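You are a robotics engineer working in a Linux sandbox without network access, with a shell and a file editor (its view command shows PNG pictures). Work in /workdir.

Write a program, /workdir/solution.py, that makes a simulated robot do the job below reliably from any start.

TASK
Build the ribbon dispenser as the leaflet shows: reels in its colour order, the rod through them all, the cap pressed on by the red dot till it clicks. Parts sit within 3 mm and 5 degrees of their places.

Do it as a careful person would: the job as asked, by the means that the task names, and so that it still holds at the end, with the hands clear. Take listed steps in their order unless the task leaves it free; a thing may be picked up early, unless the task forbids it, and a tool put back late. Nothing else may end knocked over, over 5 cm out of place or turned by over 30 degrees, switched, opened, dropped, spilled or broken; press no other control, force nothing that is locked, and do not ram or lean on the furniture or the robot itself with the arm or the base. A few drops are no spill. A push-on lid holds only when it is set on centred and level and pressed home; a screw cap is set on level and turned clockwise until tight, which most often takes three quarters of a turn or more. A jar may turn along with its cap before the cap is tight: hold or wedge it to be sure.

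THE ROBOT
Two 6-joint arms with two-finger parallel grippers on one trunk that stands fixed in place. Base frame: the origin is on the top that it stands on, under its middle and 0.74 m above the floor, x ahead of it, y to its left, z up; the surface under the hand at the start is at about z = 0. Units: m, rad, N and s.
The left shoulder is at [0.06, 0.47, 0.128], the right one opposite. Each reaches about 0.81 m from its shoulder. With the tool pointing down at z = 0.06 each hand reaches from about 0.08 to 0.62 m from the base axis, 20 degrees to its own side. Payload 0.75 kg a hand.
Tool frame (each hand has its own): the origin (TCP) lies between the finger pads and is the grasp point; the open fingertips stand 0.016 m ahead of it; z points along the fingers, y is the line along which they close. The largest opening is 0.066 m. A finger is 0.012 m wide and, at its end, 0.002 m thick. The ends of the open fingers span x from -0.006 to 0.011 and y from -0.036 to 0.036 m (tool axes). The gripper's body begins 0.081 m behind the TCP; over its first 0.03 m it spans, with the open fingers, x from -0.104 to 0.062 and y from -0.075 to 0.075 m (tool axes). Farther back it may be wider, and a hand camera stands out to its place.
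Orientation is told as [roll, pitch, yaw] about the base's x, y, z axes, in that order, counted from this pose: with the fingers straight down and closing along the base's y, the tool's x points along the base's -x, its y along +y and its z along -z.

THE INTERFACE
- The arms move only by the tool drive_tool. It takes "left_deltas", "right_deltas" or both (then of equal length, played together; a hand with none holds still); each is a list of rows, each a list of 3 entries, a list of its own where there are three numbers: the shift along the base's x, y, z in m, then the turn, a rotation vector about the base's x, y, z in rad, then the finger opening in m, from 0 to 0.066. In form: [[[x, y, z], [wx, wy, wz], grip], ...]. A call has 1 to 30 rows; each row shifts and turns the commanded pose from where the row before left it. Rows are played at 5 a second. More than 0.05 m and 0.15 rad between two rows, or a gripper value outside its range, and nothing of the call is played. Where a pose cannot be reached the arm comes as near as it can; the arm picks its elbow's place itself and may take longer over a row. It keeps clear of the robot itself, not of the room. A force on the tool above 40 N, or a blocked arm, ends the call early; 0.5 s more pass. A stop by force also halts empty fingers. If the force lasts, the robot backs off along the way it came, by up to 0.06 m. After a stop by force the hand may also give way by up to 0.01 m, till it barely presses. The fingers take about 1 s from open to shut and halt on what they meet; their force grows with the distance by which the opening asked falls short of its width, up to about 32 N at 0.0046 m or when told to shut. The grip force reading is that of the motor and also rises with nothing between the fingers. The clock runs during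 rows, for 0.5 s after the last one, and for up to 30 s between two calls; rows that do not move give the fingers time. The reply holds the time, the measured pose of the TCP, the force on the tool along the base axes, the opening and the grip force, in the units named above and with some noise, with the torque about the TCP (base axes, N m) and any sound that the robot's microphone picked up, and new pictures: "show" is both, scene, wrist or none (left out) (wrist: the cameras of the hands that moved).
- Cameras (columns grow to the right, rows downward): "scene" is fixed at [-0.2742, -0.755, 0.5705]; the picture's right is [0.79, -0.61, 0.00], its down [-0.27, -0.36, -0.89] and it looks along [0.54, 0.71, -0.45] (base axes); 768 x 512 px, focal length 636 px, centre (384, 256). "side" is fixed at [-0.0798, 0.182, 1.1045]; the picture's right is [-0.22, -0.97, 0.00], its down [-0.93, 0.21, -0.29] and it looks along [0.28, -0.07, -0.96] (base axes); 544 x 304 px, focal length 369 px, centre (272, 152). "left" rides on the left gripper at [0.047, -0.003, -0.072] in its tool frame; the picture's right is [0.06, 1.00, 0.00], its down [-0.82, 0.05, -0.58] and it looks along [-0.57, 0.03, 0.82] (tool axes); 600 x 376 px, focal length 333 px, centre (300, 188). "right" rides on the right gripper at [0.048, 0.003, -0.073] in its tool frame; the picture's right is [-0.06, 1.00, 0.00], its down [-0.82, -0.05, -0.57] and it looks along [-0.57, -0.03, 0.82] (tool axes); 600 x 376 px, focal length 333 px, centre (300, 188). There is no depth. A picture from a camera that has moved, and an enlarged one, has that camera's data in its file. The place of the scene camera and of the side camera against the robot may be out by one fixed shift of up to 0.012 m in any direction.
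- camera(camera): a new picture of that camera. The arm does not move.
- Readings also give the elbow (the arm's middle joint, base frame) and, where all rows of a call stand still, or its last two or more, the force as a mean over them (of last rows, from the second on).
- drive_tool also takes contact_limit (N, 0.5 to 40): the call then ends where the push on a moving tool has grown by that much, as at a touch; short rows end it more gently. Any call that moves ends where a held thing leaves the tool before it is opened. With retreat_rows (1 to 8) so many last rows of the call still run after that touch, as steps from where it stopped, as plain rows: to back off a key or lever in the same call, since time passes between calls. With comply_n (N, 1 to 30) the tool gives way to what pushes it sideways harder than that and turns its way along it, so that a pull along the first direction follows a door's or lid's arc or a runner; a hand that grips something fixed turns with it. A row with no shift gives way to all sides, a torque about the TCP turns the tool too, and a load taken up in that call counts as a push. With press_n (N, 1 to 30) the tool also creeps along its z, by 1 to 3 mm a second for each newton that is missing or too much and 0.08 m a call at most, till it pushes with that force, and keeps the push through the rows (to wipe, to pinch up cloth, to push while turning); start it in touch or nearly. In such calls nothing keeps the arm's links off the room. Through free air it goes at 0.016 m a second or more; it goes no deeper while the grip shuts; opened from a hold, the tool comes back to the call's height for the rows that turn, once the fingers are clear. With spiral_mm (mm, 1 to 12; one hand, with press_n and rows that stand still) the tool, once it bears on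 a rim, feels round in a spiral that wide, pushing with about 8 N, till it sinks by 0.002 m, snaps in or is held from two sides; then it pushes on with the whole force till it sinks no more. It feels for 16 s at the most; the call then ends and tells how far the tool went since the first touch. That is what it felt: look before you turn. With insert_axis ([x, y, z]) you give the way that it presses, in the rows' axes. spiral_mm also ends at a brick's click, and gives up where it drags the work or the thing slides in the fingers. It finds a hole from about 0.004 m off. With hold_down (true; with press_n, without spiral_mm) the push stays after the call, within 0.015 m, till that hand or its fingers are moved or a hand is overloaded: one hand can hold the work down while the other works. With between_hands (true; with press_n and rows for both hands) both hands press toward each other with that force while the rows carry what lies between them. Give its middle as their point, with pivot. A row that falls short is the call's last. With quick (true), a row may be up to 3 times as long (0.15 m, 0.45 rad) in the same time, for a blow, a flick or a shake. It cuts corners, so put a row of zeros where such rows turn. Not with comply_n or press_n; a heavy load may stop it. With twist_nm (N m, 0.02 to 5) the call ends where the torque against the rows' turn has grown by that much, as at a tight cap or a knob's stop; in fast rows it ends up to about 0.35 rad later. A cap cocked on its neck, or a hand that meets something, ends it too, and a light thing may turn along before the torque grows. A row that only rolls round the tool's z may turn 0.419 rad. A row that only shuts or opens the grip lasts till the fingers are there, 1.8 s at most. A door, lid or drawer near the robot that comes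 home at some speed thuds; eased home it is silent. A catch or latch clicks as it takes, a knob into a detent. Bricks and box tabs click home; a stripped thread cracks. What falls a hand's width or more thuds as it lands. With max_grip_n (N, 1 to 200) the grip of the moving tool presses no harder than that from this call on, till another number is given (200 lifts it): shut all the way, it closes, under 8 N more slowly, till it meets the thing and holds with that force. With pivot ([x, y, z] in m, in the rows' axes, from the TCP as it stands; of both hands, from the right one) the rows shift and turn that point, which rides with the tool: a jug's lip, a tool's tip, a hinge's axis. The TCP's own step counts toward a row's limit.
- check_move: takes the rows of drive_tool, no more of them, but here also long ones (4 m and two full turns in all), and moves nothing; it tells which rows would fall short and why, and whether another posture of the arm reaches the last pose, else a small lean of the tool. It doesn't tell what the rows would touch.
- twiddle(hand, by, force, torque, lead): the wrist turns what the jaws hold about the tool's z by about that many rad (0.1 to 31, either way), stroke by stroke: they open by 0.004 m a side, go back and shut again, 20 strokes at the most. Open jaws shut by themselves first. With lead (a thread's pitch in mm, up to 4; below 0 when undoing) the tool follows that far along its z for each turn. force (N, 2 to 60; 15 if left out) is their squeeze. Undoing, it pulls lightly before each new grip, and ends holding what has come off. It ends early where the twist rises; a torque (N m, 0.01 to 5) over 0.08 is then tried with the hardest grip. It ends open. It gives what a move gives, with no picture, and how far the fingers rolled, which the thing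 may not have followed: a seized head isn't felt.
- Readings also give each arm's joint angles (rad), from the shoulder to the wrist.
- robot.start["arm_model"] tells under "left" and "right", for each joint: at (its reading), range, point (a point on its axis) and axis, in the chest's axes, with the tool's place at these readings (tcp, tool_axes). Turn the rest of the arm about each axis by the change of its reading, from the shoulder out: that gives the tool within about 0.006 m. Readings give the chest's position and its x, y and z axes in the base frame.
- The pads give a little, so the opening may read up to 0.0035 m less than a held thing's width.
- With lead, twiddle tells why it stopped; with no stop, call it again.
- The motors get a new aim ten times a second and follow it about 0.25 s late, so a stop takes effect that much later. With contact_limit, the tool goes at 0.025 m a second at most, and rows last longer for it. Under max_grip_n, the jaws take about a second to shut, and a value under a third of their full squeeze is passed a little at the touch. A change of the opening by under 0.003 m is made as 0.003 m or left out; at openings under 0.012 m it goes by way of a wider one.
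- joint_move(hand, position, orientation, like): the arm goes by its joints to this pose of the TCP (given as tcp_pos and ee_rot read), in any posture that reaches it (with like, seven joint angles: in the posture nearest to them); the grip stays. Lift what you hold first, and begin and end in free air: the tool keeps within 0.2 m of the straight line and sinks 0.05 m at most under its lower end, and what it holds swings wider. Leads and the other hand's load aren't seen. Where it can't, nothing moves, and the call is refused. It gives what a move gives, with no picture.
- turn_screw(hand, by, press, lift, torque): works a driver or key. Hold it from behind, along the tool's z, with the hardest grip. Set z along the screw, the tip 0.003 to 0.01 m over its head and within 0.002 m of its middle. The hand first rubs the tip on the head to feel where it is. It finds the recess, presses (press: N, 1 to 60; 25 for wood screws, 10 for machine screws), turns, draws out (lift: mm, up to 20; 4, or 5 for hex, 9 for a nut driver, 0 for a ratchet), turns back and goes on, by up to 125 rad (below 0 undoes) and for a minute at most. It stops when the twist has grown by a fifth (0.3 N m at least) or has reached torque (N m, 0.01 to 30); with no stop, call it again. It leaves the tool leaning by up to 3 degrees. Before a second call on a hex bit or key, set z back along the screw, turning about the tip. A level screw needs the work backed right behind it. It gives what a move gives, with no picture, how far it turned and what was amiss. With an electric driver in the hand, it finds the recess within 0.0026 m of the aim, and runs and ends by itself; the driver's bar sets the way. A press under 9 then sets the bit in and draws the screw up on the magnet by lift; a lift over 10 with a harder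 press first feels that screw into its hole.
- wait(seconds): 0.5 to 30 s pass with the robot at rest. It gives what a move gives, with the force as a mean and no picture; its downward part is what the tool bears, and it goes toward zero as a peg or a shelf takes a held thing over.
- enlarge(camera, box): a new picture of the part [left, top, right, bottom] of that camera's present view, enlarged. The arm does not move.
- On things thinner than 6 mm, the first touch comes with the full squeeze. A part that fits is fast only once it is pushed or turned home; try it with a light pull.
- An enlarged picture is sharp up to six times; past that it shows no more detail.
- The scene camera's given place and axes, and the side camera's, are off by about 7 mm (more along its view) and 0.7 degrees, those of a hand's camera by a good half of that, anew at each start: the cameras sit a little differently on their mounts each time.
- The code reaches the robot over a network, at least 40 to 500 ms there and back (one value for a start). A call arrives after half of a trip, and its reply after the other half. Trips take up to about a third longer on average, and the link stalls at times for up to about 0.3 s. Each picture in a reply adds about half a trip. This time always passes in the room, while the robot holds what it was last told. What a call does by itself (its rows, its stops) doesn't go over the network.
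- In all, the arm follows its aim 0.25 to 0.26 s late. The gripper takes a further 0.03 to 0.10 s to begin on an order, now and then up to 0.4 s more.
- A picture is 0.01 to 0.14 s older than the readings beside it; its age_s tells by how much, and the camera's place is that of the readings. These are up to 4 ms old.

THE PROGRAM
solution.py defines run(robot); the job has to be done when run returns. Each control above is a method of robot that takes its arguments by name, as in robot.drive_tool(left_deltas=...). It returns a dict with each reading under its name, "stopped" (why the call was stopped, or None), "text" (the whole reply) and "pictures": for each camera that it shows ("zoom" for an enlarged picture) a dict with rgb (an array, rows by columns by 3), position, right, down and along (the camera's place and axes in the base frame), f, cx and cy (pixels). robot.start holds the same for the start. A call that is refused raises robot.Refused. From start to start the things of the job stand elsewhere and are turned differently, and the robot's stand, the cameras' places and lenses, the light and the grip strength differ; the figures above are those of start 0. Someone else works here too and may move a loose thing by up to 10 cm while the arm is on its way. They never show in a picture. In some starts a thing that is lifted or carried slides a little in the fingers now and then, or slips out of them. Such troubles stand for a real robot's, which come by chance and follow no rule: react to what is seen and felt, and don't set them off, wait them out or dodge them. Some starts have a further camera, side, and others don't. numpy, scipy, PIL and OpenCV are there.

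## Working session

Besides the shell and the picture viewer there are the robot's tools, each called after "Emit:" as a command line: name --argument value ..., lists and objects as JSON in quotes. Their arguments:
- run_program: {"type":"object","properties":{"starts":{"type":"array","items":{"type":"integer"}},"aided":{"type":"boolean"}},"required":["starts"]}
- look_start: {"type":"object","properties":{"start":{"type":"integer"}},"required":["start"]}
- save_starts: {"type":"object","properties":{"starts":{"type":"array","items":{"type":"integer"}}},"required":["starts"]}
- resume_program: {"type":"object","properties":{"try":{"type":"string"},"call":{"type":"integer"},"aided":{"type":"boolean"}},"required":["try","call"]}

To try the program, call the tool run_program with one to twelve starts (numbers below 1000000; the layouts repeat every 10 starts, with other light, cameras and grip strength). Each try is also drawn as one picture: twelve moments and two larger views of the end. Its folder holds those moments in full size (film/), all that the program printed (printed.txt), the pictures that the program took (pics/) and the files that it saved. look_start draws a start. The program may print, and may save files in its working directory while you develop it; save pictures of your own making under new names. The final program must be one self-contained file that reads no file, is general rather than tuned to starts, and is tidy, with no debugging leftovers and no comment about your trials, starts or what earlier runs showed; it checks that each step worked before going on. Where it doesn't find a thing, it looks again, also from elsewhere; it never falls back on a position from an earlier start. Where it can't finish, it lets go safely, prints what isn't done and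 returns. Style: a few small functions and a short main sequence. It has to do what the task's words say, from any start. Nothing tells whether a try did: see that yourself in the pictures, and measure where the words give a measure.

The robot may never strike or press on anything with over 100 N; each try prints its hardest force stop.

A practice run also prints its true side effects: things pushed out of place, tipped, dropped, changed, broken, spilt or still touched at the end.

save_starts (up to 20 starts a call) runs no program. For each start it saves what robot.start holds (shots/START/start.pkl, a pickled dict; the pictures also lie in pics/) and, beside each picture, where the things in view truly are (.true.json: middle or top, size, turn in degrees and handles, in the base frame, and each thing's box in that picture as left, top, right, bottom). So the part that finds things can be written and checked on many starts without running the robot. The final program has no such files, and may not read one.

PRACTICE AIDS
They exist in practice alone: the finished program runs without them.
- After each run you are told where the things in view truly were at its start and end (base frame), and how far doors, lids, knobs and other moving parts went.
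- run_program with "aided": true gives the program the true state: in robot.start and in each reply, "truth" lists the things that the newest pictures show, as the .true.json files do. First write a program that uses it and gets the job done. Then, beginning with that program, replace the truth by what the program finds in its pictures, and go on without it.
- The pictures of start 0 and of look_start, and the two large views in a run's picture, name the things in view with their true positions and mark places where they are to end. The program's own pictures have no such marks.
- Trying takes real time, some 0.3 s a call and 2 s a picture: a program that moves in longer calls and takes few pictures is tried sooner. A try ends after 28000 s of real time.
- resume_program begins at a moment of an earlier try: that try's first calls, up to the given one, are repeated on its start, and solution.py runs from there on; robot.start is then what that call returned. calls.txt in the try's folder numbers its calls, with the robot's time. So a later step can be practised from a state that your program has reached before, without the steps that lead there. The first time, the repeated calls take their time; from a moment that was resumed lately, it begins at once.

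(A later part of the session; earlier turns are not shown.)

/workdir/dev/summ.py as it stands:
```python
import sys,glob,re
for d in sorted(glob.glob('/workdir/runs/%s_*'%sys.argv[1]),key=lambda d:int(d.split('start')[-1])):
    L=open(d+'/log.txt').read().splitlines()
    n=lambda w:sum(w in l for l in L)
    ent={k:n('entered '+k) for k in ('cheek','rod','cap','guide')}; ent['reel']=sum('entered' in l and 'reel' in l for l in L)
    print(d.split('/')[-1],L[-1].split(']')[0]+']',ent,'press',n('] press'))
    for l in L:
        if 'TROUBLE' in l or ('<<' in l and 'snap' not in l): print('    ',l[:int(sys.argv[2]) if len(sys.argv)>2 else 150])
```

Emit:
run_program --starts '[7000,7101,7202,7303,7404,7505,7606,7707,7808,7909]'

```text
start 7000: the program ran to its end; ended at 981 s after 549 calls; force stops 0; side effects: none; picture: runs/045_start7000/film.png
truly, at the start (base frame, m): dispenser base middle [0.202, 0.037, 0.018], turned -94.0 degrees; dispenser cheek middle [0.211, -0.124, 0.043], turned -104.0 degrees; dispenser cheek middle [0.196, -0.182, 0.043], turned -104.0 degrees; red satin reel middle [0.249, 0.284, 0.038], turned -61.0 degrees; yellow satin reel middle [0.19, 0.389, 0.038], turned -61.0 degrees; green satin reel middle [0.278, 0.232, 0.038], turned -61.0 degrees; blue satin reel middle [0.219, 0.336, 0.038], turned -61.0 degrees; guide bar middle [0.171, -0.279, 0.024], turned -104.0 degrees; reel rod middle [0.029, 0.167, 0.024], turned 10.0 degrees; red rod cap middle [-0.001, -0.175, 0.02], turned 123.0 degrees; reel cradle middle [0.234, 0.31, 0.008], turned -61.0 degrees; parts board middle [0.188, -0.216, 0.009], turned -104.0 degrees; leaflet middle [0.47, 0.051, 0.133], turned -88.0 degrees; rod rest middle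 [0.03, 0.163, 0.012], turned -80.0 degrees; orange overlock cone middle [0.53, 0.505, 0.051], turned -90.0 degrees
truly, at the end (base frame, m): dispenser base middle [0.259, -0.378, 0.022], turned -80.0 degrees; dispenser cheek middle [0.289, -0.453, 0.05], turned -80.0 degrees; dispenser cheek middle [0.262, -0.296, 0.051], turned -81.0 degrees; red satin reel middle [0.27, -0.316, 0.059], turned -81.0 degrees; yellow satin reel middle [0.273, -0.354, 0.054], turned -81.0 degrees; green satin reel middle [0.279, -0.394, 0.054], turned -81.0 degrees; blue satin reel middle [0.286, -0.434, 0.054], turned -81.0 degrees; guide bar middle [0.179, 0.033, 0.006], turned -97.0 degrees; reel rod middle [0.277, -0.368, 0.057], turned -172.0 degrees; red rod cap middle [0.294, -0.471, 0.056], turned -171.0 degrees; reel cradle middle [0.233, 0.309, 0.008], turned -61.0 degrees; parts board middle [0.186, -0.215, 0.009], turned -105.0 degrees; teal overlock cone middle [0.55, 0.58, 0.051], turned -90.0 degrees; rod rest middle [0.029, 0.163, 0.012], turned -80.0 degrees
Trouble with the guide bar: the guide bar is not in its place
Trouble with the guide bar: the base is not where it was
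Trouble with the guide bar: the base is not found
Trouble with the guide bar: the base is not found
Trouble with the guide bar: the base is not found
Not done: guide bar

start 7101: the program ran to its end; ended at 693 s after 400 calls; force stops 0; side effects: none; picture: runs/045_start7101/film.png
truly, at the start (base frame, m): dispenser base middle [0.183, -0.087, 0.018], turned -89.0 degrees; dispenser cheek middle [0.308, -0.195, 0.043], turned -88.0 degrees; dispenser cheek middle [0.31, -0.255, 0.043], turned -88.0 degrees; red satin reel middle [0.168, 0.205, 0.038], turned -99.0 degrees; yellow satin reel middle [0.186, 0.323, 0.038], turned -99.0 degrees; green satin reel middle [0.159, 0.146, 0.038], turned -99.0 degrees; blue satin reel middle [0.177, 0.264, 0.038], turned -99.0 degrees; guide bar middle [0.313, -0.355, 0.024], turned -88.0 degrees; reel rod middle [0.022, 0.214, 0.024], turned 8.0 degrees; red rod cap middle [0.024, -0.224, 0.02], turned 115.0 degrees; leaflet middle [0.417, 0.077, 0.133], turned -93.0 degrees; reel cradle middle [0.173, 0.235, 0.008], turned -99.0 degrees; parts board middle [0.311, -0.29, 0.009], turned -88.0 degrees; orange overlock cone middle [0.53, 0.405, 0.051], turned -90.0 degrees; teal overlock cone middle [0.55, 0.48, 0.051], turned -90.0 degrees; cap rest middle [0.024, -0.224, 0.006], turned -65.0 degrees
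truly, at the end (base frame, m): dispenser base middle [0.183, -0.087, 0.018], turned -89.0 degrees; dispenser cheek middle [0.194, -0.168, 0.042], turned -89.0 degrees; dispenser cheek middle [0.192, -0.007, 0.042], turned -89.0 degrees; red satin reel middle [0.192, -0.028, 0.048], turned -89.0 degrees; yellow satin reel middle [0.193, -0.069, 0.048], turned -89.0 degrees; green satin reel middle [0.193, -0.108, 0.048], turned -89.0 degrees; blue satin reel middle [0.193, -0.148, 0.048], turned -89.0 degrees; guide bar middle [0.143, -0.088, 0.027], turned -89.0 degrees; reel rod middle [0.193, -0.081, 0.048], turned 1.0 degrees; red rod cap middle [0.194, -0.186, 0.048], turned -179.0 degrees; parts board middle [0.311, -0.29, 0.009], turned -88.0 degrees; reel cradle middle [0.169, 0.235, 0.008], turned -98.0 degrees; teal overlock cone middle [0.55, 0.48, 0.051], turned -90.0 degrees; cap rest middle [0.023, -0.224, 0.006], turned -65.0 degrees; rod rest middle [0.023, 0.21, 0.012], turned -82.0 degrees; leaflet middle [0.417, 0.077, 0.133], turned -93.0 degrees
Done.

start 7202: the program ran to its end; ended at 899 s after 500 calls; force stops 0; side effects: none; picture: runs/045_start7202/film.png
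truly, at the start (base frame, m): dispenser base middle [0.149, -0.046, 0.018], turned -107.0 degrees; dispenser cheek middle [0.223, -0.265, 0.043], turned -88.0 degrees; dispenser cheek middle [0.225, -0.325, 0.043], turned -88.0 degrees; red satin reel middle [0.32, 0.104, 0.038], turned -77.0 degrees; yellow satin reel middle [0.292, 0.221, 0.038], turned -77.0 degrees; green satin reel middle [0.333, 0.046, 0.038], turned -77.0 degrees; blue satin reel middle [0.306, 0.163, 0.038], turned -77.0 degrees; guide bar middle [0.228, -0.425, 0.024], turned -88.0 degrees; reel rod middle [0.11, 0.257, 0.024], turned -25.0 degrees; red rod cap middle [-0.008, -0.265, 0.02], turned 120.0 degrees; leaflet middle [0.491, -0.124, 0.133], turned -92.0 degrees; reel cradle middle [0.313, 0.133, 0.008], turned -77.0 degrees; orange overlock cone middle [0.53, 0.405, 0.051], turned -90.0 degrees; rod rest middle [0.109, 0.253, 0.012], turned -115.0 degrees; parts board middle [0.226, -0.36, 0.009], turned -88.0 degrees; teal overlock cone middle [0.55, 0.48, 0.051], turned -90.0 degrees
truly, at the end (base frame, m): dispenser base middle [0.15, -0.046, 0.018], turned -107.0 degrees; dispenser cheek middle [0.183, 0.028, 0.042], turned -107.0 degrees; dispenser cheek middle [0.135, -0.125, 0.042], turned -107.0 degrees; red satin reel middle [0.176, 0.008, 0.048], turned -107.0 degrees; yellow satin reel middle [0.164, -0.031, 0.048], turned -107.0 degrees; green satin reel middle [0.153, -0.069, 0.048], turned -107.0 degrees; blue satin reel middle [0.141, -0.107, 0.048], turned -107.0 degrees; guide bar middle [0.112, -0.034, 0.027], turned -107.0 degrees; reel rod middle [0.161, -0.043, 0.048], turned -17.0 degrees; red rod cap middle [0.13, -0.143, 0.048], turned 163.0 degrees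; parts board middle [0.229, -0.359, 0.009], turned -89.0 degrees; orange overlock cone middle [0.53, 0.405, 0.051], turned -90.0 degrees; rod rest middle [0.109, 0.253, 0.012], turned -115.0 degrees; teal overlock cone middle [0.55, 0.48, 0.051], turned -90.0 degrees; reel cradle middle [0.312, 0.133, 0.008], turned -77.0 degrees; cap rest middle [-0.009, -0.265, 0.006], turned -60.0 degrees
Trouble with the guide bar: the guide bar was gripped askew, and now lies where the hand can stand upright
Done.

start 7303: the program ran to its end; ended at 1034 s after 477 calls; force stops 0; side effects: none; picture: runs/045_start7303/film.png
truly, at the start (base frame, m): dispenser base middle [0.176, -0.06, 0.018], turned -63.0 degrees; dispenser cheek middle [0.262, -0.234, 0.043], turned -106.0 degrees; dispenser cheek middle [0.245, -0.292, 0.043], turned -106.0 degrees; red satin reel middle [0.162, 0.17, 0.038], turned -104.0 degrees; yellow satin reel middle [0.191, 0.287, 0.038], turned -104.0 degrees; green satin reel middle [0.147, 0.112, 0.038], turned -104.0 degrees; blue satin reel middle [0.176, 0.228, 0.038], turned -104.0 degrees; guide bar middle [0.217, -0.388, 0.024], turned -106.0 degrees; reel rod middle [0.003, 0.222, 0.024], turned -32.0 degrees; red rod cap middle [0.1, -0.238, 0.02], turned 82.0 degrees; leaflet middle [0.427, -0.042, 0.133], turned -92.0 degrees; reel cradle middle [0.169, 0.199, 0.008], turned -104.0 degrees; cap rest middle [0.1, -0.238, 0.006], turned -98.0 degrees; parts board middle [0.236, -0.325, 0.009], turned -106.0 degrees; orange overlock cone middle [0.53, 0.405, 0.051], turned -90.0 degrees; teal overlock cone middle [0.55, 0.48, 0.051], turned -90.0 degrees
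truly, at the end (base frame, m): dispenser base middle [0.178, -0.065, 0.018], turned -62.0 degrees; dispenser cheek middle [0.15, 0.01, 0.042], turned -62.0 degrees; dispenser cheek middle [0.224, -0.131, 0.042], turned -62.0 degrees; red satin reel middle [0.16, -0.009, 0.048], turned -62.0 degrees; yellow satin reel middle [0.177, -0.042, 0.048], turned -63.0 degrees; green satin reel middle [0.196, -0.079, 0.048], turned -62.0 degrees; blue satin reel middle [0.215, -0.115, 0.048], turned -62.0 degrees; guide bar middle [0.143, -0.083, 0.027], turned -62.0 degrees; reel rod middle [0.184, -0.056, 0.048], turned 28.0 degrees; red rod cap middle [0.233, -0.149, 0.048], turned 28.0 degrees; parts board middle [0.234, -0.325, 0.009], turned -106.0 degrees; reel cradle middle [0.167, 0.2, 0.008], turned -104.0 degrees; orange overlock cone middle [0.53, 0.405, 0.051], turned -90.0 degrees; cap rest middle [0.1, -0.238, 0.006], turned -98.0 degrees; teal overlock cone middle [0.55, 0.48, 0.051], turned -90.0 degrees; rod rest middle [0.0, 0.219, 0.012], turned -122.0 degrees
Trouble with the red reel: the red reel is not in its place
Done.

start 7404: the program ran to its end; ended at 752 s after 420 calls; force stops 0; side effects: none; picture: runs/045_start7404/film.png
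truly, at the start (base frame, m): dispenser base middle [0.173, -0.049, 0.018], turned -73.0 degrees; dispenser cheek middle [0.267, -0.218, 0.043], turned -98.0 degrees; dispenser cheek middle [0.258, -0.277, 0.043], turned -98.0 degrees; red satin reel middle [0.178, 0.183, 0.038], turned -75.0 degrees; yellow satin reel middle [0.147, 0.299, 0.038], turned -75.0 degrees; green satin reel middle [0.193, 0.125, 0.038], turned -75.0 degrees; blue satin reel middle [0.162, 0.241, 0.038], turned -75.0 degrees; guide bar middle [0.244, -0.376, 0.024], turned -98.0 degrees; reel rod middle [0.028, 0.206, 0.024], turned 24.0 degrees; red rod cap middle [0.075, -0.286, 0.02], turned 73.0 degrees; leaflet middle [0.467, -0.025, 0.133], turned -81.0 degrees; reel cradle middle [0.17, 0.212, 0.008], turned -75.0 degrees; parts board middle [0.253, -0.312, 0.009], turned -98.0 degrees; orange overlock cone middle [0.53, 0.455, 0.051], turned -90.0 degrees; rod rest middle [0.031, 0.202, 0.012], turned -66.0 degrees; cap rest middle [0.075, -0.286, 0.006], turned -107.0 degrees
truly, at the end (base frame, m): dispenser base middle [0.173, -0.05, 0.018], turned -73.0 degrees; dispenser cheek middle [0.206, -0.123, 0.042], turned -73.0 degrees; dispenser cheek middle [0.159, 0.029, 0.042], turned -73.0 degrees; red satin reel middle [0.166, 0.009, 0.048], turned -73.0 degrees; yellow satin reel middle [0.177, -0.029, 0.048], turned -73.0 degrees; green satin reel middle [0.189, -0.066, 0.048], turned -73.0 degrees; blue satin reel middle [0.2, -0.105, 0.048], turned -73.0 degrees; guide bar middle [0.135, -0.061, 0.027], turned -73.0 degrees; reel rod middle [0.181, -0.042, 0.048], turned 17.0 degrees; red rod cap middle [0.212, -0.142, 0.048], turned 155.0 degrees; parts board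 middle [0.253, -0.312, 0.009], turned -98.0 degrees; cap rest middle [0.076, -0.286, 0.006], turned -107.0 degrees; reel cradle middle [0.168, 0.212, 0.008], turned -75.0 degrees; teal overlock cone middle [0.55, 0.53, 0.051], turned -90.0 degrees; rod rest middle [0.03, 0.202, 0.012], turned -66.0 degrees
Done.

start 7505: the program ran to its end; ended at 874 s after 417 calls; force stops 0; side effects: none; picture: runs/045_start7505/film.png
truly, at the start (base frame, m): dispenser base middle [0.202, -0.045, 0.018], turned -58.0 degrees; dispenser cheek middle [0.326, -0.224, 0.043], turned -118.0 degrees; dispenser cheek middle [0.298, -0.277, 0.043], turned -118.0 degrees; red satin reel middle [0.223, 0.182, 0.038], turned -76.0 degrees; yellow satin reel middle [0.193, 0.298, 0.038], turned -76.0 degrees; green satin reel middle [0.238, 0.124, 0.038], turned -76.0 degrees; blue satin reel middle [0.208, 0.24, 0.038], turned -76.0 degrees; guide bar middle [0.251, -0.365, 0.024], turned -118.0 degrees; reel rod middle [0.024, 0.224, 0.024], turned -23.0 degrees; red rod cap middle [0.016, -0.286, 0.02], turned 94.0 degrees; leaflet middle [0.463, 0.063, 0.133], turned -95.0 degrees; reel cradle middle [0.215, 0.211, 0.008], turned -76.0 degrees; orange overlock cone middle [0.53, 0.405, 0.051], turned -90.0 degrees; parts board middle [0.282, -0.307, 0.009], turned -118.0 degrees; teal overlock cone middle [0.55, 0.48, 0.051], turned -90.0 degrees; rod rest middle [0.023, 0.22, 0.012], turned -113.0 degrees
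truly, at the end (base frame, m): dispenser base middle [0.205, -0.048, 0.018], turned -57.0 degrees; dispenser cheek middle [0.256, -0.109, 0.042], turned -57.0 degrees; dispenser cheek middle [0.169, 0.025, 0.042], turned -57.0 degrees; red satin reel middle [0.18, 0.008, 0.048], turned -57.0 degrees; yellow satin reel middle [0.203, -0.027, 0.048], turned -57.0 degrees; green satin reel middle [0.224, -0.06, 0.048], turned -57.0 degrees; blue satin reel middle [0.246, -0.092, 0.048], turned -57.0 degrees; guide bar middle [0.172, -0.069, 0.027], turned -57.0 degrees; reel rod middle [0.21, -0.037, 0.048], turned 33.0 degrees; red rod cap middle [0.267, -0.125, 0.048], turned -147.0 degrees; parts board middle [0.281, -0.307, 0.009], turned -118.0 degrees; reel cradle middle [0.213, 0.211, 0.008], turned -76.0 degrees; orange overlock cone middle [0.53, 0.405, 0.051], turned -90.0 degrees; teal overlock cone middle [0.55, 0.48, 0.051], turned -90.0 degrees; cap rest middle [0.015, -0.286, 0.006], turned -86.0 degrees; rod rest middle [0.023, 0.22, 0.012], turned -113.0 degrees
Done.

start 7606: the program ran to its end; ended at 1089 s after 597 calls; force stops 0; side effects: none; picture: runs/045_start7606/film.png
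truly, at the start (base frame, m): dispenser base middle [0.181, 0.062, 0.018], turned -87.0 degrees; dispenser cheek middle [0.186, -0.1, 0.043], turned -91.0 degrees; dispenser cheek middle [0.184, -0.16, 0.043], turned -91.0 degrees; red satin reel middle [0.188, 0.317, 0.038], turned -101.0 degrees; yellow satin reel middle [0.211, 0.435, 0.038], turned -101.0 degrees; green satin reel middle [0.177, 0.258, 0.038], turned -101.0 degrees; blue satin reel middle [0.2, 0.376, 0.038], turned -101.0 degrees; guide bar middle [0.183, -0.26, 0.024], turned -91.0 degrees; reel rod middle [0.01, 0.242, 0.024], turned 7.0 degrees; red rod cap middle [0.098, -0.172, 0.02], turned 127.0 degrees; reel cradle middle [0.194, 0.347, 0.008], turned -101.0 degrees; orange overlock cone middle [0.53, 0.505, 0.051], turned -90.0 degrees; teal overlock cone middle [0.55, 0.58, 0.051], turned -90.0 degrees; parts board middle [0.184, -0.195, 0.009], turned -91.0 degrees; leaflet middle [0.433, 0.012, 0.133], turned -108.0 degrees; rod rest middle [0.011, 0.237, 0.012], turned -83.0 degrees
truly, at the end (base frame, m): dispenser base middle [0.182, 0.057, 0.018], turned -88.0 degrees; dispenser cheek middle [0.195, -0.023, 0.042], turned -88.0 degrees; dispenser cheek middle [0.189, 0.137, 0.042], turned -88.0 degrees; red satin reel middle [0.19, 0.117, 0.048], turned -88.0 degrees; yellow satin reel middle [0.191, 0.08, 0.048], turned -88.0 degrees; green satin reel middle [0.193, 0.037, 0.048], turned -88.0 degrees; blue satin reel middle [0.194, -0.003, 0.048], turned -88.0 degrees; guide bar middle [0.143, 0.057, 0.027], turned -88.0 degrees; reel rod middle [0.192, 0.064, 0.048], turned 2.0 degrees; red rod cap middle [0.196, -0.041, 0.048], turned -179.0 degrees; reel cradle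 middle [0.193, 0.347, 0.008], turned -101.0 degrees; orange overlock cone middle [0.53, 0.505, 0.051], turned -90.0 degrees; parts board middle [0.183, -0.195, 0.009], turned -91.0 degrees; teal overlock cone middle [0.55, 0.58, 0.051], turned -90.0 degrees; cap rest middle [0.097, -0.172, 0.006], turned -53.0 degrees; rod rest middle [0.011, 0.237, 0.012], turned -83.0 degrees
Trouble with the guide bar: the guide bar does not go in
Done.

start 7707: the program ran to its end; ended at 1190 s after 523 calls; force stops 0; side effects: none; picture: runs/045_start7707/film.png
truly, at the start (base frame, m): dispenser base middle [0.204, -0.039, 0.018], turned -83.0 degrees; dispenser cheek middle [0.232, -0.254, 0.043], turned -81.0 degrees; dispenser cheek middle [0.242, -0.313, 0.043], turned -81.0 degrees; red satin reel middle [0.233, 0.2, 0.038], turned -88.0 degrees; yellow satin reel middle [0.228, 0.32, 0.038], turned -88.0 degrees; green satin reel middle [0.235, 0.14, 0.038], turned -88.0 degrees; blue satin reel middle [0.23, 0.26, 0.038], turned -88.0 degrees; guide bar middle [0.258, -0.412, 0.024], turned -81.0 degrees; reel rod middle [0.085, 0.222, 0.024], turned -1.0 degrees; red rod cap middle [0.144, -0.329, 0.02], turned 101.0 degrees; leaflet middle [0.447, 0.036, 0.133], turned -97.0 degrees; reel cradle middle [0.231, 0.23, 0.008], turned -88.0 degrees; orange overlock cone middle [0.53, 0.405, 0.051], turned -90.0 degrees; teal overlock cone middle [0.55, 0.48, 0.051], turned -90.0 degrees; rod rest middle [0.086, 0.218, 0.012], turned -91.0 degrees; parts board middle [0.247, -0.348, 0.009], turned -81.0 degrees
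truly, at the end (base frame, m): dispenser base middle [0.213, -0.042, 0.018], turned -80.0 degrees; dispenser cheek middle [0.237, -0.119, 0.042], turned -80.0 degrees; dispenser cheek middle [0.208, 0.038, 0.042], turned -80.0 degrees; red satin reel middle [0.212, 0.018, 0.048], turned -80.0 degrees; yellow satin reel middle [0.219, -0.022, 0.048], turned -80.0 degrees; green satin reel middle [0.226, -0.062, 0.048], turned -80.0 degrees; blue satin reel middle [0.233, -0.101, 0.048], turned -80.0 degrees; guide bar middle [0.174, -0.05, 0.027], turned -80.0 degrees; reel rod middle [0.221, -0.035, 0.048], turned 10.0 degrees; red rod cap middle [0.24, -0.138, 0.048], turned 10.0 degrees; parts board middle [0.248, -0.347, 0.009], turned -81.0 degrees; cap rest middle [0.144, -0.329, 0.006], turned -79.0 degrees; reel cradle middle [0.23, 0.23, 0.008], turned -88.0 degrees; orange overlock cone middle [0.53, 0.405, 0.051], turned -90.0 degrees; rod rest middle [0.085, 0.218, 0.012], turned -91.0 degrees; teal overlock cone middle [0.55, 0.48, 0.051], turned -90.0 degrees
Trouble with the guide bar: the guide bar is not in its place
Done.

start 7808: the program ran to its end; ended at 882 s after 412 calls; force stops 0; side effects: none; picture: runs/045_start7808/film.png
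truly, at the start (base frame, m): dispenser base middle [0.143, 0.023, 0.018], turned -75.0 degrees; dispenser cheek middle [0.201, -0.144, 0.043], turned -95.0 degrees; dispenser cheek middle [0.195, -0.204, 0.043], turned -95.0 degrees; red satin reel middle [0.23, 0.293, 0.038], turned -90.0 degrees; yellow satin reel middle [0.231, 0.413, 0.038], turned -90.0 degrees; green satin reel middle [0.23, 0.233, 0.038], turned -90.0 degrees; blue satin reel middle [0.231, 0.353, 0.038], turned -90.0 degrees; guide bar middle [0.187, -0.304, 0.024], turned -95.0 degrees; reel rod middle [0.008, 0.249, 0.024], turned -28.0 degrees; red rod cap middle [0.035, -0.22, 0.02], turned 71.0 degrees; reel cradle middle [0.23, 0.323, 0.008], turned -90.0 degrees; orange overlock cone middle [0.53, 0.505, 0.051], turned -90.0 degrees; teal overlock cone middle [0.55, 0.58, 0.051], turned -90.0 degrees; parts board middle [0.192, -0.239, 0.009], turned -95.0 degrees; rod rest middle [0.007, 0.244, 0.012], turned -117.0 degrees
truly, at the end (base frame, m): dispenser base middle [0.143, 0.02, 0.018], turned -75.0 degrees; dispenser cheek middle [0.133, 0.1, 0.042], turned -75.0 degrees; dispenser cheek middle [0.173, -0.055, 0.042], turned -75.0 degrees; red satin reel middle [0.138, 0.08, 0.048], turned -75.0 degrees; yellow satin reel middle [0.148, 0.04, 0.048], turned -75.0 degrees; green satin reel middle [0.158, 0.003, 0.048], turned -75.0 degrees; blue satin reel middle [0.168, -0.037, 0.048], turned -76.0 degrees; guide bar middle [0.105, 0.01, 0.027], turned -75.0 degrees; reel rod middle [0.151, 0.028, 0.048], turned -165.0 degrees; red rod cap middle [0.178, -0.074, 0.048], turned -165.0 degrees; reel cradle middle [0.227, 0.324, 0.008], turned -91.0 degrees; parts board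 middle [0.192, -0.239, 0.009], turned -95.0 degrees; orange overlock cone middle [0.53, 0.505, 0.051], turned -90.0 degrees; rod rest middle [0.007, 0.244, 0.012], turned -117.0 degrees; cap rest middle [0.035, -0.22, 0.006], turned -109.0 degrees; teal overlock cone middle [0.55, 0.58, 0.051], turned -90.0 degrees
Done.

start 7909: the program ran to its end; ended at 935 s after 418 calls; force stops 0; side effects: none; picture: runs/045_start7909/film.png
truly, at the start (base frame, m): dispenser base middle [0.206, 0.063, 0.018], turned -101.0 degrees; dispenser cheek middle [0.268, -0.128, 0.043], turned -123.0 degrees; dispenser cheek middle [0.236, -0.178, 0.043], turned -123.0 degrees; red satin reel middle [0.236, 0.311, 0.038], turned -104.0 degrees; yellow satin reel middle [0.265, 0.427, 0.038], turned -104.0 degrees; green satin reel middle [0.222, 0.252, 0.038], turned -104.0 degrees; blue satin reel middle [0.25, 0.369, 0.038], turned -104.0 degrees; guide bar middle [0.182, -0.262, 0.024], turned -123.0 degrees; reel rod middle [0.058, 0.201, 0.024], turned 23.0 degrees; red rod cap middle [0.062, -0.232, 0.02], turned 58.0 degrees; reel cradle middle [0.243, 0.34, 0.008], turned -104.0 degrees; leaflet middle [0.452, 0.094, 0.133], turned -88.0 degrees; parts board middle [0.217, -0.208, 0.009], turned -123.0 degrees; rod rest middle [0.061, 0.197, 0.012], turned -67.0 degrees; orange overlock cone middle [0.53, 0.505, 0.051], turned -90.0 degrees
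truly, at the end (base frame, m): dispenser base middle [0.206, 0.059, 0.018], turned -101.0 degrees; dispenser cheek middle [0.201, -0.022, 0.042], turned -101.0 degrees; dispenser cheek middle [0.231, 0.136, 0.042], turned -101.0 degrees; red satin reel middle [0.226, 0.115, 0.048], turned -101.0 degrees; yellow satin reel middle [0.219, 0.075, 0.048], turned -101.0 degrees; green satin reel middle [0.211, 0.036, 0.048], turned -101.0 degrees; blue satin reel middle [0.204, -0.004, 0.048], turned -101.0 degrees; guide bar middle [0.167, 0.066, 0.027], turned -101.0 degrees; reel rod middle [0.217, 0.063, 0.048], turned 169.0 degrees; red rod cap middle [0.198, -0.04, 0.048], turned 169.0 degrees; reel cradle middle [0.241, 0.34, 0.008], turned -103.0 degrees; parts board middle [0.217, -0.208, 0.009], turned -123.0 degrees; orange overlock cone middle [0.53, 0.505, 0.051], turned -90.0 degrees; cap rest middle [0.061, -0.232, 0.006], turned -122.0 degrees; teal overlock cone middle [0.55, 0.58, 0.051], turned -90.0 degrees; rod rest middle [0.061, 0.197, 0.012], turned -67.0 degrees
Done.
```

```bash
cd /workdir; python3 dev/summ.py 045 170; sed -n '/STEP 9/,$p' runs/045_start7000/log.txt | grep -v learn | cut -c1-200 | head -90
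```

```text
045_start7000 [c535 t938 p194] {'cheek': 2, 'rod': 2, 'cap': 1, 'guide': 2, 'reel': 4} press 26
     [c446 t719 p114] TROUBLE guide bar the guide bar is not in its place
     [c471 t770 p123] TROUBLE guide bar the base is not where it was
     [c481 t799 p124]   << drive_tool {'heard': 'thud, thud'}
     [c495 t831 p146] TROUBLE guide bar the base is not found
     [c515 t884 p171] TROUBLE guide bar the base is not found
     [c535 t938 p194] TROUBLE guide bar the base is not found
045_start7101 [c391 t671 p74] {'cheek': 2, 'rod': 2, 'cap': 1, 'guide': 1, 'reel': 4} press 6
045_start7202 [c494 t882 p195] {'cheek': 2, 'rod': 2, 'cap': 1, 'guide': 1, 'reel': 4} press 9
     [c431 t812 p178] TROUBLE guide bar the guide bar was gripped askew, and now lies where the hand can stand upright
045_start7303 [c473 t1018 p210] {'cheek': 2, 'rod': 2, 'cap': 1, 'guide': 1, 'reel': 5} press 16
     [c238 t483 p53] TROUBLE red reel the red reel is not in its place
045_start7404 [c415 t734 p51] {'cheek': 2, 'rod': 2, 'cap': 1, 'guide': 1, 'reel': 5} press 14
045_start7505 [c412 t857 p193] {'cheek': 2, 'rod': 2, 'cap': 2, 'guide': 1, 'reel': 4} press 20
045_start7606 [c590 t1068 p211] {'cheek': 2, 'rod': 2, 'cap': 1, 'guide': 9, 'reel': 4} press 8
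     [c549 t995 p193] TROUBLE guide bar the guide bar does not go in
045_start7707 [c516 t1167 p283] {'cheek': 2, 'rod': 2, 'cap': 1, 'guide': 5, 'reel': 4} press 9
     [c473 t1072 p269] TROUBLE guide bar the guide bar is not in its place
045_start7808 [c408 t866 p257] {'cheek': 2, 'rod': 2, 'cap': 1, 'guide': 1, 'reel': 4} press 22
045_start7909 [c410 t898 p154] {'cheek': 2, 'rod': 2, 'cap': 1, 'guide': 1, 'reel': 5} press 9
[c368 t589 p74] STEP 9 call 368
[c373 t601 p74] helper left 45 [ 42.27 232.55 169.99]
[c376 t607 p77] #136 rest ['BOARD 0.89/254 [ 0.2  0.1  0.4 -0.4 -0.  -0. ]']
[c376 t607 p77] #137 guide bar ['BAR 0.88/132 [-0.4 -1.4 -0.   1.1 -0.  -0.1]']
[c377 t607 p77] hold (0, 0, 13.5) 5 0 margin 10
[c381 t617 p78] #138 pick guide bar [ 0.4  0.3 -2.6  0.1  0.1 -0. ] z 23.1 ['BAR 0.89/124 [ 0.4  0.3 -2.6  0.1  0.1 -0. ]']
[c387 t628 p78] grip 16.9 [-0.73 -0.5  -0.04  0.24 -0.13 -0.12]
[c393 t641 p79] #139 sight [ 1.7  1.1 -2.7 -0.3 -0.3 -0.5] ['BASE 0.84/154 [ 0.4  0.3  0.1  0.2 -0.3 -0.3]', 'CHEEK 1.00/47', 'CHEEK 0.80/6', 'REEL 0.99/71', 'REEL 0.94/61', 'REEL 0.99/29', 'REEL 0.26
[c394 t641 p79] #140 sight [-1.1 -0.1  2.7  0.5  0.   0.6] ['BASE 0.97/33 [-1.1 -0.1  2.7  0.5  0.   0.6]', 'CHEEK 1.00/12', 'CHEEK 0.00/0', 'REEL 0.00/0', 'REEL 0.96/50', 'REEL 0.93/282', 'REEL 0.00/
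[c394 t641 p79] #141 measure guide bar [ 1.8  0.  -0.6 -0.  -0.2 -0.1] ['BAR 0.93/205 [ 1.8  0.  -0.6 -0.  -0.2 -0.1]']
[c394 t641 p79] #142 measure guide bar [ 1.8  0.  -0.6 -0.  -0.2 -0.1] ['BAR 0.93/205 [ 1.8  0.  -0.6 -0.  -0.2 -0.1]']
[c403 t655 p79] #143 sight [ 1.   0.5 -2.3 -0.  -0.2 -0.4] ['BASE 0.80/102 [ 0.1  0.2  0.2  0.1 -0.2 -0.1]', 'CHEEK 1.00/47', 'CHEEK 0.00/0', 'REEL 0.96/88', 'REEL 0.89/94', 'REEL 0.84/2', 'REEL 0.00/
[c404 t655 p79] #144 sight [-0.6 -1.1  1.8 -0.2  0.1  0.1] ['BASE 0.92/29 [-0.6 -1.1  1.8 -0.2  0.1  0.1]', 'CHEEK 1.00/49', 'CHEEK 0.00/0', 'REEL 1.00/21', 'REEL 0.00/0', 'REEL 0.92/167', 'REEL 0.00/
[c404 t655 p80] #145 measure guide bar [-0.1 -0.  -2.5 -0.   0.6 -0.2] ['BAR 0.92/197 [-0.1 -0.  -2.5 -0.   0.6 -0.2]']
[c404 t655 p80] #146 measure guide bar [-0.1 -0.  -2.5 -0.   0.6 -0.2] ['BAR 0.92/197 [-0.1 -0.  -2.5 -0.   0.6 -0.2]']
[c404 t655 p80] line up guide bar [ 0.  0. 17.] [ 0.77  0.4  -3.64  0.14  0.36  0.02] in hand [   3.12    0.03   16.37 -179.85   -0.49    7.19]
[c407 t659 p80] #147 sight [ 0.7  1.3 -2.2  0.2 -0.1 -0. ] ['BASE 0.81/107 [ 0.2  0.4 -0.1  0.1 -0.1 -0.1]', 'CHEEK 1.00/47', 'CHEEK 0.00/0', 'REEL 0.97/83', 'REEL 0.90/92', 'REEL 1.00/4', 'REEL 0.00/
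[c408 t659 p80] #148 sight [-1.9 -1.9  0.7  0.3  0.7 -0.5] ['BASE 0.99/54 [-1.9 -1.9  0.7  0.3  0.7 -0.5]', 'CHEEK 0.98/41', 'CHEEK 0.00/0', 'REEL 0.89/25', 'REEL 1.00/2', 'REEL 0.90/183', 'REEL 0.00/
[c408 t659 p82] #149 measure guide bar [-1.7 -0.  -0.6  0.  -0.3  0. ] ['BAR 0.86/201 [-1.7 -0.  -0.6  0.  -0.3  0. ]']
[c408 t659 p82] #150 measure guide bar [-1.7 -0.  -0.6  0.  -0.3  0. ] ['BAR 0.86/201 [-1.7 -0.  -0.6  0.  -0.3  0. ]']
[c408 t659 p82] line up guide bar [ 0.  0. 17.] [-0.79  1.29  1.49 -0.48 -0.89  0.53] in hand [   1.43    0.03   17.11 -179.83   -0.49    7.66]
[c412 t667 p83] #151 sight [ 1.8  1.5 -0.7 -0.3 -0.8  0.6] ['BASE 0.82/100 [ 0.1  0.1  0.3  0.1 -0.2 -0.1]', 'CHEEK 1.00/47', 'CHEEK 0.00/0', 'REEL 0.95/89', 'REEL 0.90/101', 'REEL 0.98/8', 'REEL 0.00
[c413 t667 p83] #152 sight [-0.4 -2.4  1.6 -0.7  0.2 -0.7] ['BASE 1.00/33 [-0.4 -2.4  1.6 -0.7  0.2 -0.7]', 'CHEEK 0.99/38', 'CHEEK 0.00/0', 'REEL 1.00/17', 'REEL 1.00/2', 'REEL 0.92/170', 'REEL 0.00/
[c413 t667 p83] #153 measure guide bar [ 1.9  0.   0.3 -0.   0.6 -0. ] ['BAR 0.94/198 [ 1.9  0.   0.3 -0.   0.6 -0. ]']
[c413 t667 p83] #154 measure guide bar [ 1.9  0.   0.3 -0.   0.6 -0. ] ['BAR 0.94/198 [ 1.9  0.   0.3 -0.   0.6 -0. ]']
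[c413 t667 p83] line up guide bar [ 0.  0. 17.] [ 1.3  -0.05 -1.98  0.91  1.11  0.27] in hand [   3.32    0.04   16.66 -179.87   -0.51    6.67]
[c414 t670 p83] enter guide bar [ 0.7   1.52 10.22  0.31  0.07 -0.01] [-1.  -6.7 -2.1]
[c415 t670 p84] #155 sight [ 0.   2.1 -1.5  0.7 -0.1  0.7] ['BASE 0.84/102 [-0.1  0.2  0.5  0.4 -0.2 -0.1]', 'CHEEK 1.00/47', 'CHEEK 0.00/0', 'REEL 0.97/90', 'REEL 0.91/77', 'REEL 1.00/1', 'REEL 0.00/
[c416 t670 p84] #156 sight [-1.1 -0.4  0.5  0.5  0.5 -0.8] ['BASE 0.80/85 [-1.1 -0.4  0.5  0.5  0.5 -0.8]', 'CHEEK 1.00/52', 'CHEEK 0.00/0', 'REEL 0.96/33', 'REEL 0.00/0', 'REEL 0.93/154', 'REEL 0.00/
[c416 t670 p84] #157 measure guide bar [-1.3 -0.  -0.2 -0.  -0.4  0. ] ['BAR 0.93/197 [-1.3 -0.  -0.2 -0.  -0.4  0. ]']
[c416 t670 p84] #158 measure guide bar [-1.3 -0.  -0.2 -0.  -0.4  0. ] ['BAR 0.93/197 [-1.3 -0.  -0.2 -0.  -0.4  0. ]']
[c416 t670 p84] entered guide bar [ 0.27  0.82 11.65 -0.91 -0.76  0.11] in hand [   2.07    0.04   17.   -179.84   -0.43    7.31]
[c419 t674 p84] #159 sight [ 1.8  0.7 -1.  -0.6 -0.6  0.9] ['BASE 0.83/98 [ 0.1  0.   0.1 -0.1 -0.2 -0.1]', 'CHEEK 0.99/47', 'CHEEK 0.00/0', 'REEL 0.98/85', 'REEL 0.88/99', 'REEL 0.99/5', 'REEL 0.00/0
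[c420 t674 p85] #160 sight [-0.3 -0.2  2.2 -0.2  0.2  0.2] ['BASE 0.92/31 [-0.3 -0.2  2.2 -0.2  0.2  0.2]', 'CHEEK 1.00/37', 'CHEEK 0.00/0', 'REEL 0.90/24', 'REEL 1.00/3', 'REEL 0.91/176', 'REEL 0.00/
[c420 t674 p85] #161 measure guide bar [ 1.1  0.   0.6 -0.   0.1 -0. ] ['BAR 0.93/197 [ 1.1  0.   0.6 -0.   0.1 -0. ]']
[c420 t674 p85] #162 measure guide bar [ 1.1  0.   0.6 -0.   0.1 -0. ] ['BAR 0.93/197 [ 1.1  0.   0.6 -0.   0.1 -0. ]']
[c420 t674 p85] line up guide bar [ 0.  0. 17.] [-0.4  -1.49 -1.35  0.78  0.46 -1.12] in hand [   3.13    0.03   16.3  -179.85   -0.47    7.23]
[c426 t683 p85] #163 sight [ 0.3  0.4 -2.4  0.2 -0.1 -0.2] ['BASE 0.84/107 [ 0.2  0.3 -0.1  0.1 -0.1 -0.1]', 'CHEEK 1.00/47', 'CHEEK 0.00/0', 'REEL 0.96/82', 'REEL 0.89/88', 'REEL 0.99/4', 'REEL 0.00/
[c427 t683 p85] #164 sight [-1.3 -1.3  0.8  0.2  0.6 -0.5] ['BASE 0.99/50 [-1.3 -1.3  0.8  0.2  0.6 -0.5]', 'CHEEK 0.99/40', 'CHEEK 0.00/0', 'REEL 0.92/23', 'REEL 1.00/2', 'REEL 0.89/186', 'REEL 0.00/
[c427 t683 p88] #165 measure guide bar [-1.3 -0.  -0.7  0.  -0.1  0. ] ['BAR 0.88/198 [-1.3 -0.  -0.7  0.  -0.1  0. ]']
[c427 t683 p88] #166 measure guide bar [-1.3 -0.  -0.7  0.  -0.1  0. ] ['BAR 0.88/198 [-1.3 -0.  -0.7  0.  -0.1  0. ]']
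[c427 t683 p88] line up guide bar [ 0.  0. 17.] [-0.49  1.12  0.93 -0.32 -0.54  0.51] in hand [   1.84    0.04   17.08 -179.84   -0.47    7.39]
[c430 t689 p88] #167 sight [ 1.1  1.  -0.7 -0.3 -0.6  0.5] ['BASE 0.85/101 [ 0.1  0.1  0.1  0.  -0.1 -0.1]', 'CHEEK 0.99/47', 'CHEEK 0.00/0', 'REEL 0.97/87', 'REEL 0.91/99', 'REEL 1.00/6', 'REEL 0.00/
[c431 t689 p89] #168 sight [-0.1 -1.7  1.5 -0.5  0.2 -0.6] ['BASE 0.98/33 [-0.1 -1.7  1.5 -0.5  0.2 -0.6]', 'CHEEK 0.99/38', 'CHEEK 0.00/0', 'REEL 1.00/20', 'REEL 0.92/2', 'REEL 0.89/176', 'REEL 0.00/
[c431 t689 p89] #169 measure guide bar [ 1.1  0.   0.3 -0.   0.3 -0. ] ['BAR 0.91/198 [ 1.1  0.   0.3 -0.   0.3 -0. ]']
[c431 t689 p89] #170 measure guide bar [ 1.1  0.   0.3 -0.   0.3 -0. ] ['BAR 0.91/198 [ 1.1  0.   0.3 -0.   0.3 -0. ]']
[c431 t689 p89] line up guide bar [ 0.  0. 17.] [ 0.17  0.24 -1.49  0.78  0.65  0.19] in hand [   2.88    0.04   16.74 -179.86   -0.49    6.92]
[c432 t692 p89] enter guide bar [-0.51  0.52 10.28 -0.01  0.31 -0.03] [ 0.  -0.5 -1. ]
[c433 t692 p89] #171 sight [-0.6  1.  -1.   0.2 -0.1  0.7] ['BASE 0.85/102 [-0.2  0.   0.4  0.2 -0.1 -0.1]', 'CHEEK 0.96/48', 'CHEEK 0.00/0', 'REEL 0.95/90', 'REEL 0.93/85', 'REEL 1.00/1', 'REEL 0.00/
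[c434 t692 p89] #172 sight [ 0.3 -0.8  0.7 -0.1  0.  -0.9] ['BASE 0.97/54 [ 0.3 -0.8  0.7 -0.1  0.  -0.9]', 'CHEEK 1.00/43', 'CHEEK 0.00/0', 'REEL 0.88/30', 'REEL 0.71/1', 'REEL 0.91/151', 'REEL 0.00/
[c434 t692 p89] #173 measure guide bar [-0.6 -0.  -0.1 -0.  -1.3 -0. ] ['BAR 0.92/196 [-0.6 -0.  -0.1 -0.  -1.3 -0. ]']
[c434 t692 p89] #174 measure guide bar [-0.6 -0.  -0.1 -0.  -1.3 -0. ] ['BAR 0.92/196 [-0.6 -0.  -0.1 -0.  -1.3 -0. ]']
[c434 t692 p89] entered guide bar [-0.68  0.45 10.45 -0.12 -0.95  0.11] in hand [   2.29    0.04   16.91 -179.77   -0.56    9.03]
[c435 t695 p89] lower [-0.7   0.36  8.93  0.07  0.13  0.17] [ 2.6 10.8  3.4]
[c436 t697 p89] lower [ 0.02  0.18  6.72 -0.04  0.14  0.08] [-1.1 -7.4 -3.3]
[c440 t702 p101] #175 sight [ 0.8  1.2 -1.5  0.2 -0.1  0.8] ['BASE 0.83/152 [-0.   0.2 -0.1  0.1 -0.1 -0.1]', 'CHEEK 0.98/48', 'CHEEK 0.87/31', 'REEL 0.97/90', 'REEL 0.96/105', 'REEL 0.95/96', 'REEL 0
[c441 t702 p102] #176 sight [ 1.5  0.7 -0.4  0.3 -0.5 -0.3] ['BASE 0.84/106 [ 1.5  0.7 -0.4  0.3 -0.5 -0.3]', 'CHEEK 0.96/85', 'CHEEK 0.00/0', 'REEL 0.97/192', 'REEL 0.97/188', 'REEL 0.96/263', 'REEL 
[c441 t702 p102] #177 measure guide bar [-0.1 -1.1  5.9  1.1 -4.2 -0.4] ['BAR 0.80/232 [-0.1 -1.1  5.9  1.1 -4.2 -0.4]']
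[c441 t702 p102] #178 measure guide bar [-0.1 -1.1  5.9  1.1 -4.2 -0.4] ['BAR 0.80/232 [-0.1 -1.1  5.9  1.1 -4.2 -0.4]']
[c441 t702 p102] placed guide bar 0.8 [-0.08 -1.11  5.93  1.09 -4.18 -0.36]
[c445 t719 p113] #179 sight [-1.1 -0.4  0.2 -0.2  0.5  0.3] ['BASE 0.84/146 [-0.4 -0.1  0.1 -0.  -0.  -0. ]', 'CHEEK 0.97/48', 'CHEEK 0.88/17', 'REEL 0.98/89', 'REEL 0.96/105', 'REEL 0.96/77', 'REEL 0
[c446 t719 p113] #180 sight [-0.3  0.5  1.2  0.3 -0.1  0.1] ['BASE 0.88/95 [-0.3  0.5  1.2  0.3 -0.1  0.1]', 'CHEEK 1.00/96', 'CHEEK 0.00/0', 'REEL 0.97/211', 'REEL 0.98/157', 'REEL 0.93/299', 'REEL 0
[c446 t719 p113] #181 measure guide bar [-0.1 -1.4  6.9  0.1 -4.7 -0.8] ['BAR 0.89/235 [-0.1 -1.4  6.9  0.1 -4.7 -0.8]']
[c446 t719 p114] #182 measure guide bar [-0.1 -1.4  6.9  0.1 -4.7 -0.8] ['BAR 0.89/235 [-0.1 -1.4  6.9  0.1 -4.7 -0.8]']
[c446 t719 p114] placed guide bar 0.89 [-0.06 -1.44  6.86  0.06 -4.69 -0.76]
[c446 t719 p114] TROUBLE guide bar the guide bar is not in its place
[c451 t737 p114] hold (0, 0, 13.5) 5 0 margin 10
[c455 t743 p114] #183 pick guide bar [-1.2  0.2 -0.3  0.  -0.1  0. ] z 33.4 ['BAR 0.99/121 [-1.2  0.2 -0.3  0.  -0.1  0. ]']
[c466 t761 p114] grip 17.2 [  3.17 -17.43   1.98   0.84   0.35   1.59]
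[c471 t770 p123] #184 sight [ 9.4 16.4  3.6 -0.   1.2  1.2] ['BASE 0.36/111 [-1.1  0.9  1.   0.2  0.6  1. ]', 'CHEEK 0.39/47', 'CHEEK 0.00/0', 'REEL 0.49/75', 'REEL 0.48/81', 'REEL 0.45/26', 'REEL 0.0
[c471 t770 p123] TROUBLE guide bar the base is not where it was
[c480 t797 p124] #185 base []
[c481 t799 p124]   << drive_tool {'heard': 'thud, thud'}
[c483 t801 p124] #186 base []
[c486 t805 p132] #187 base ['None 0.19/468 [  0.1  -8.  -12.   -0.7   1.3 -21.8]']
[c489 t818 p132] #188 base []
[c492 t823 p136] #189 base ['None 0.28/544 [-2.1 -1.6  4.3 -2.1  3.7  0.3]']
[c495 t831 p146] #190 base ['None 0.14/561 [ 0.6 -1.3 -9.6 -0.6  3.1  2.8]']
[c495 t831 p146] TROUBLE guide bar the base is not found
[c500 t849 p147] #191 base []
[c503 t852 p147] #192 base []
[c506 t857 p159] #193 base ['None 0.19/510 [ 6.9  4.1 -8.7  0.6 -3.3 -8.2]']
[c509 t874 p160] #194 base []
[c512 t879 p160] #195 base []
[c515 t884 p171] #196 base ['None 0.15/541 [-5.4  1.3 -3.3 -0.4  3.5  1.7]']
[c515 t884 p171] TROUBLE guide bar the base is not found
[c520 t902 p172] #197 base []
[c523 t906 p172] #198 base []
[c526 t910 p185] #199 base ['None 0.18/515 [-2.6  7.9 -8.  -1.6  0.5  0.2]']
[c529 t929 p185] #200 base []
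```

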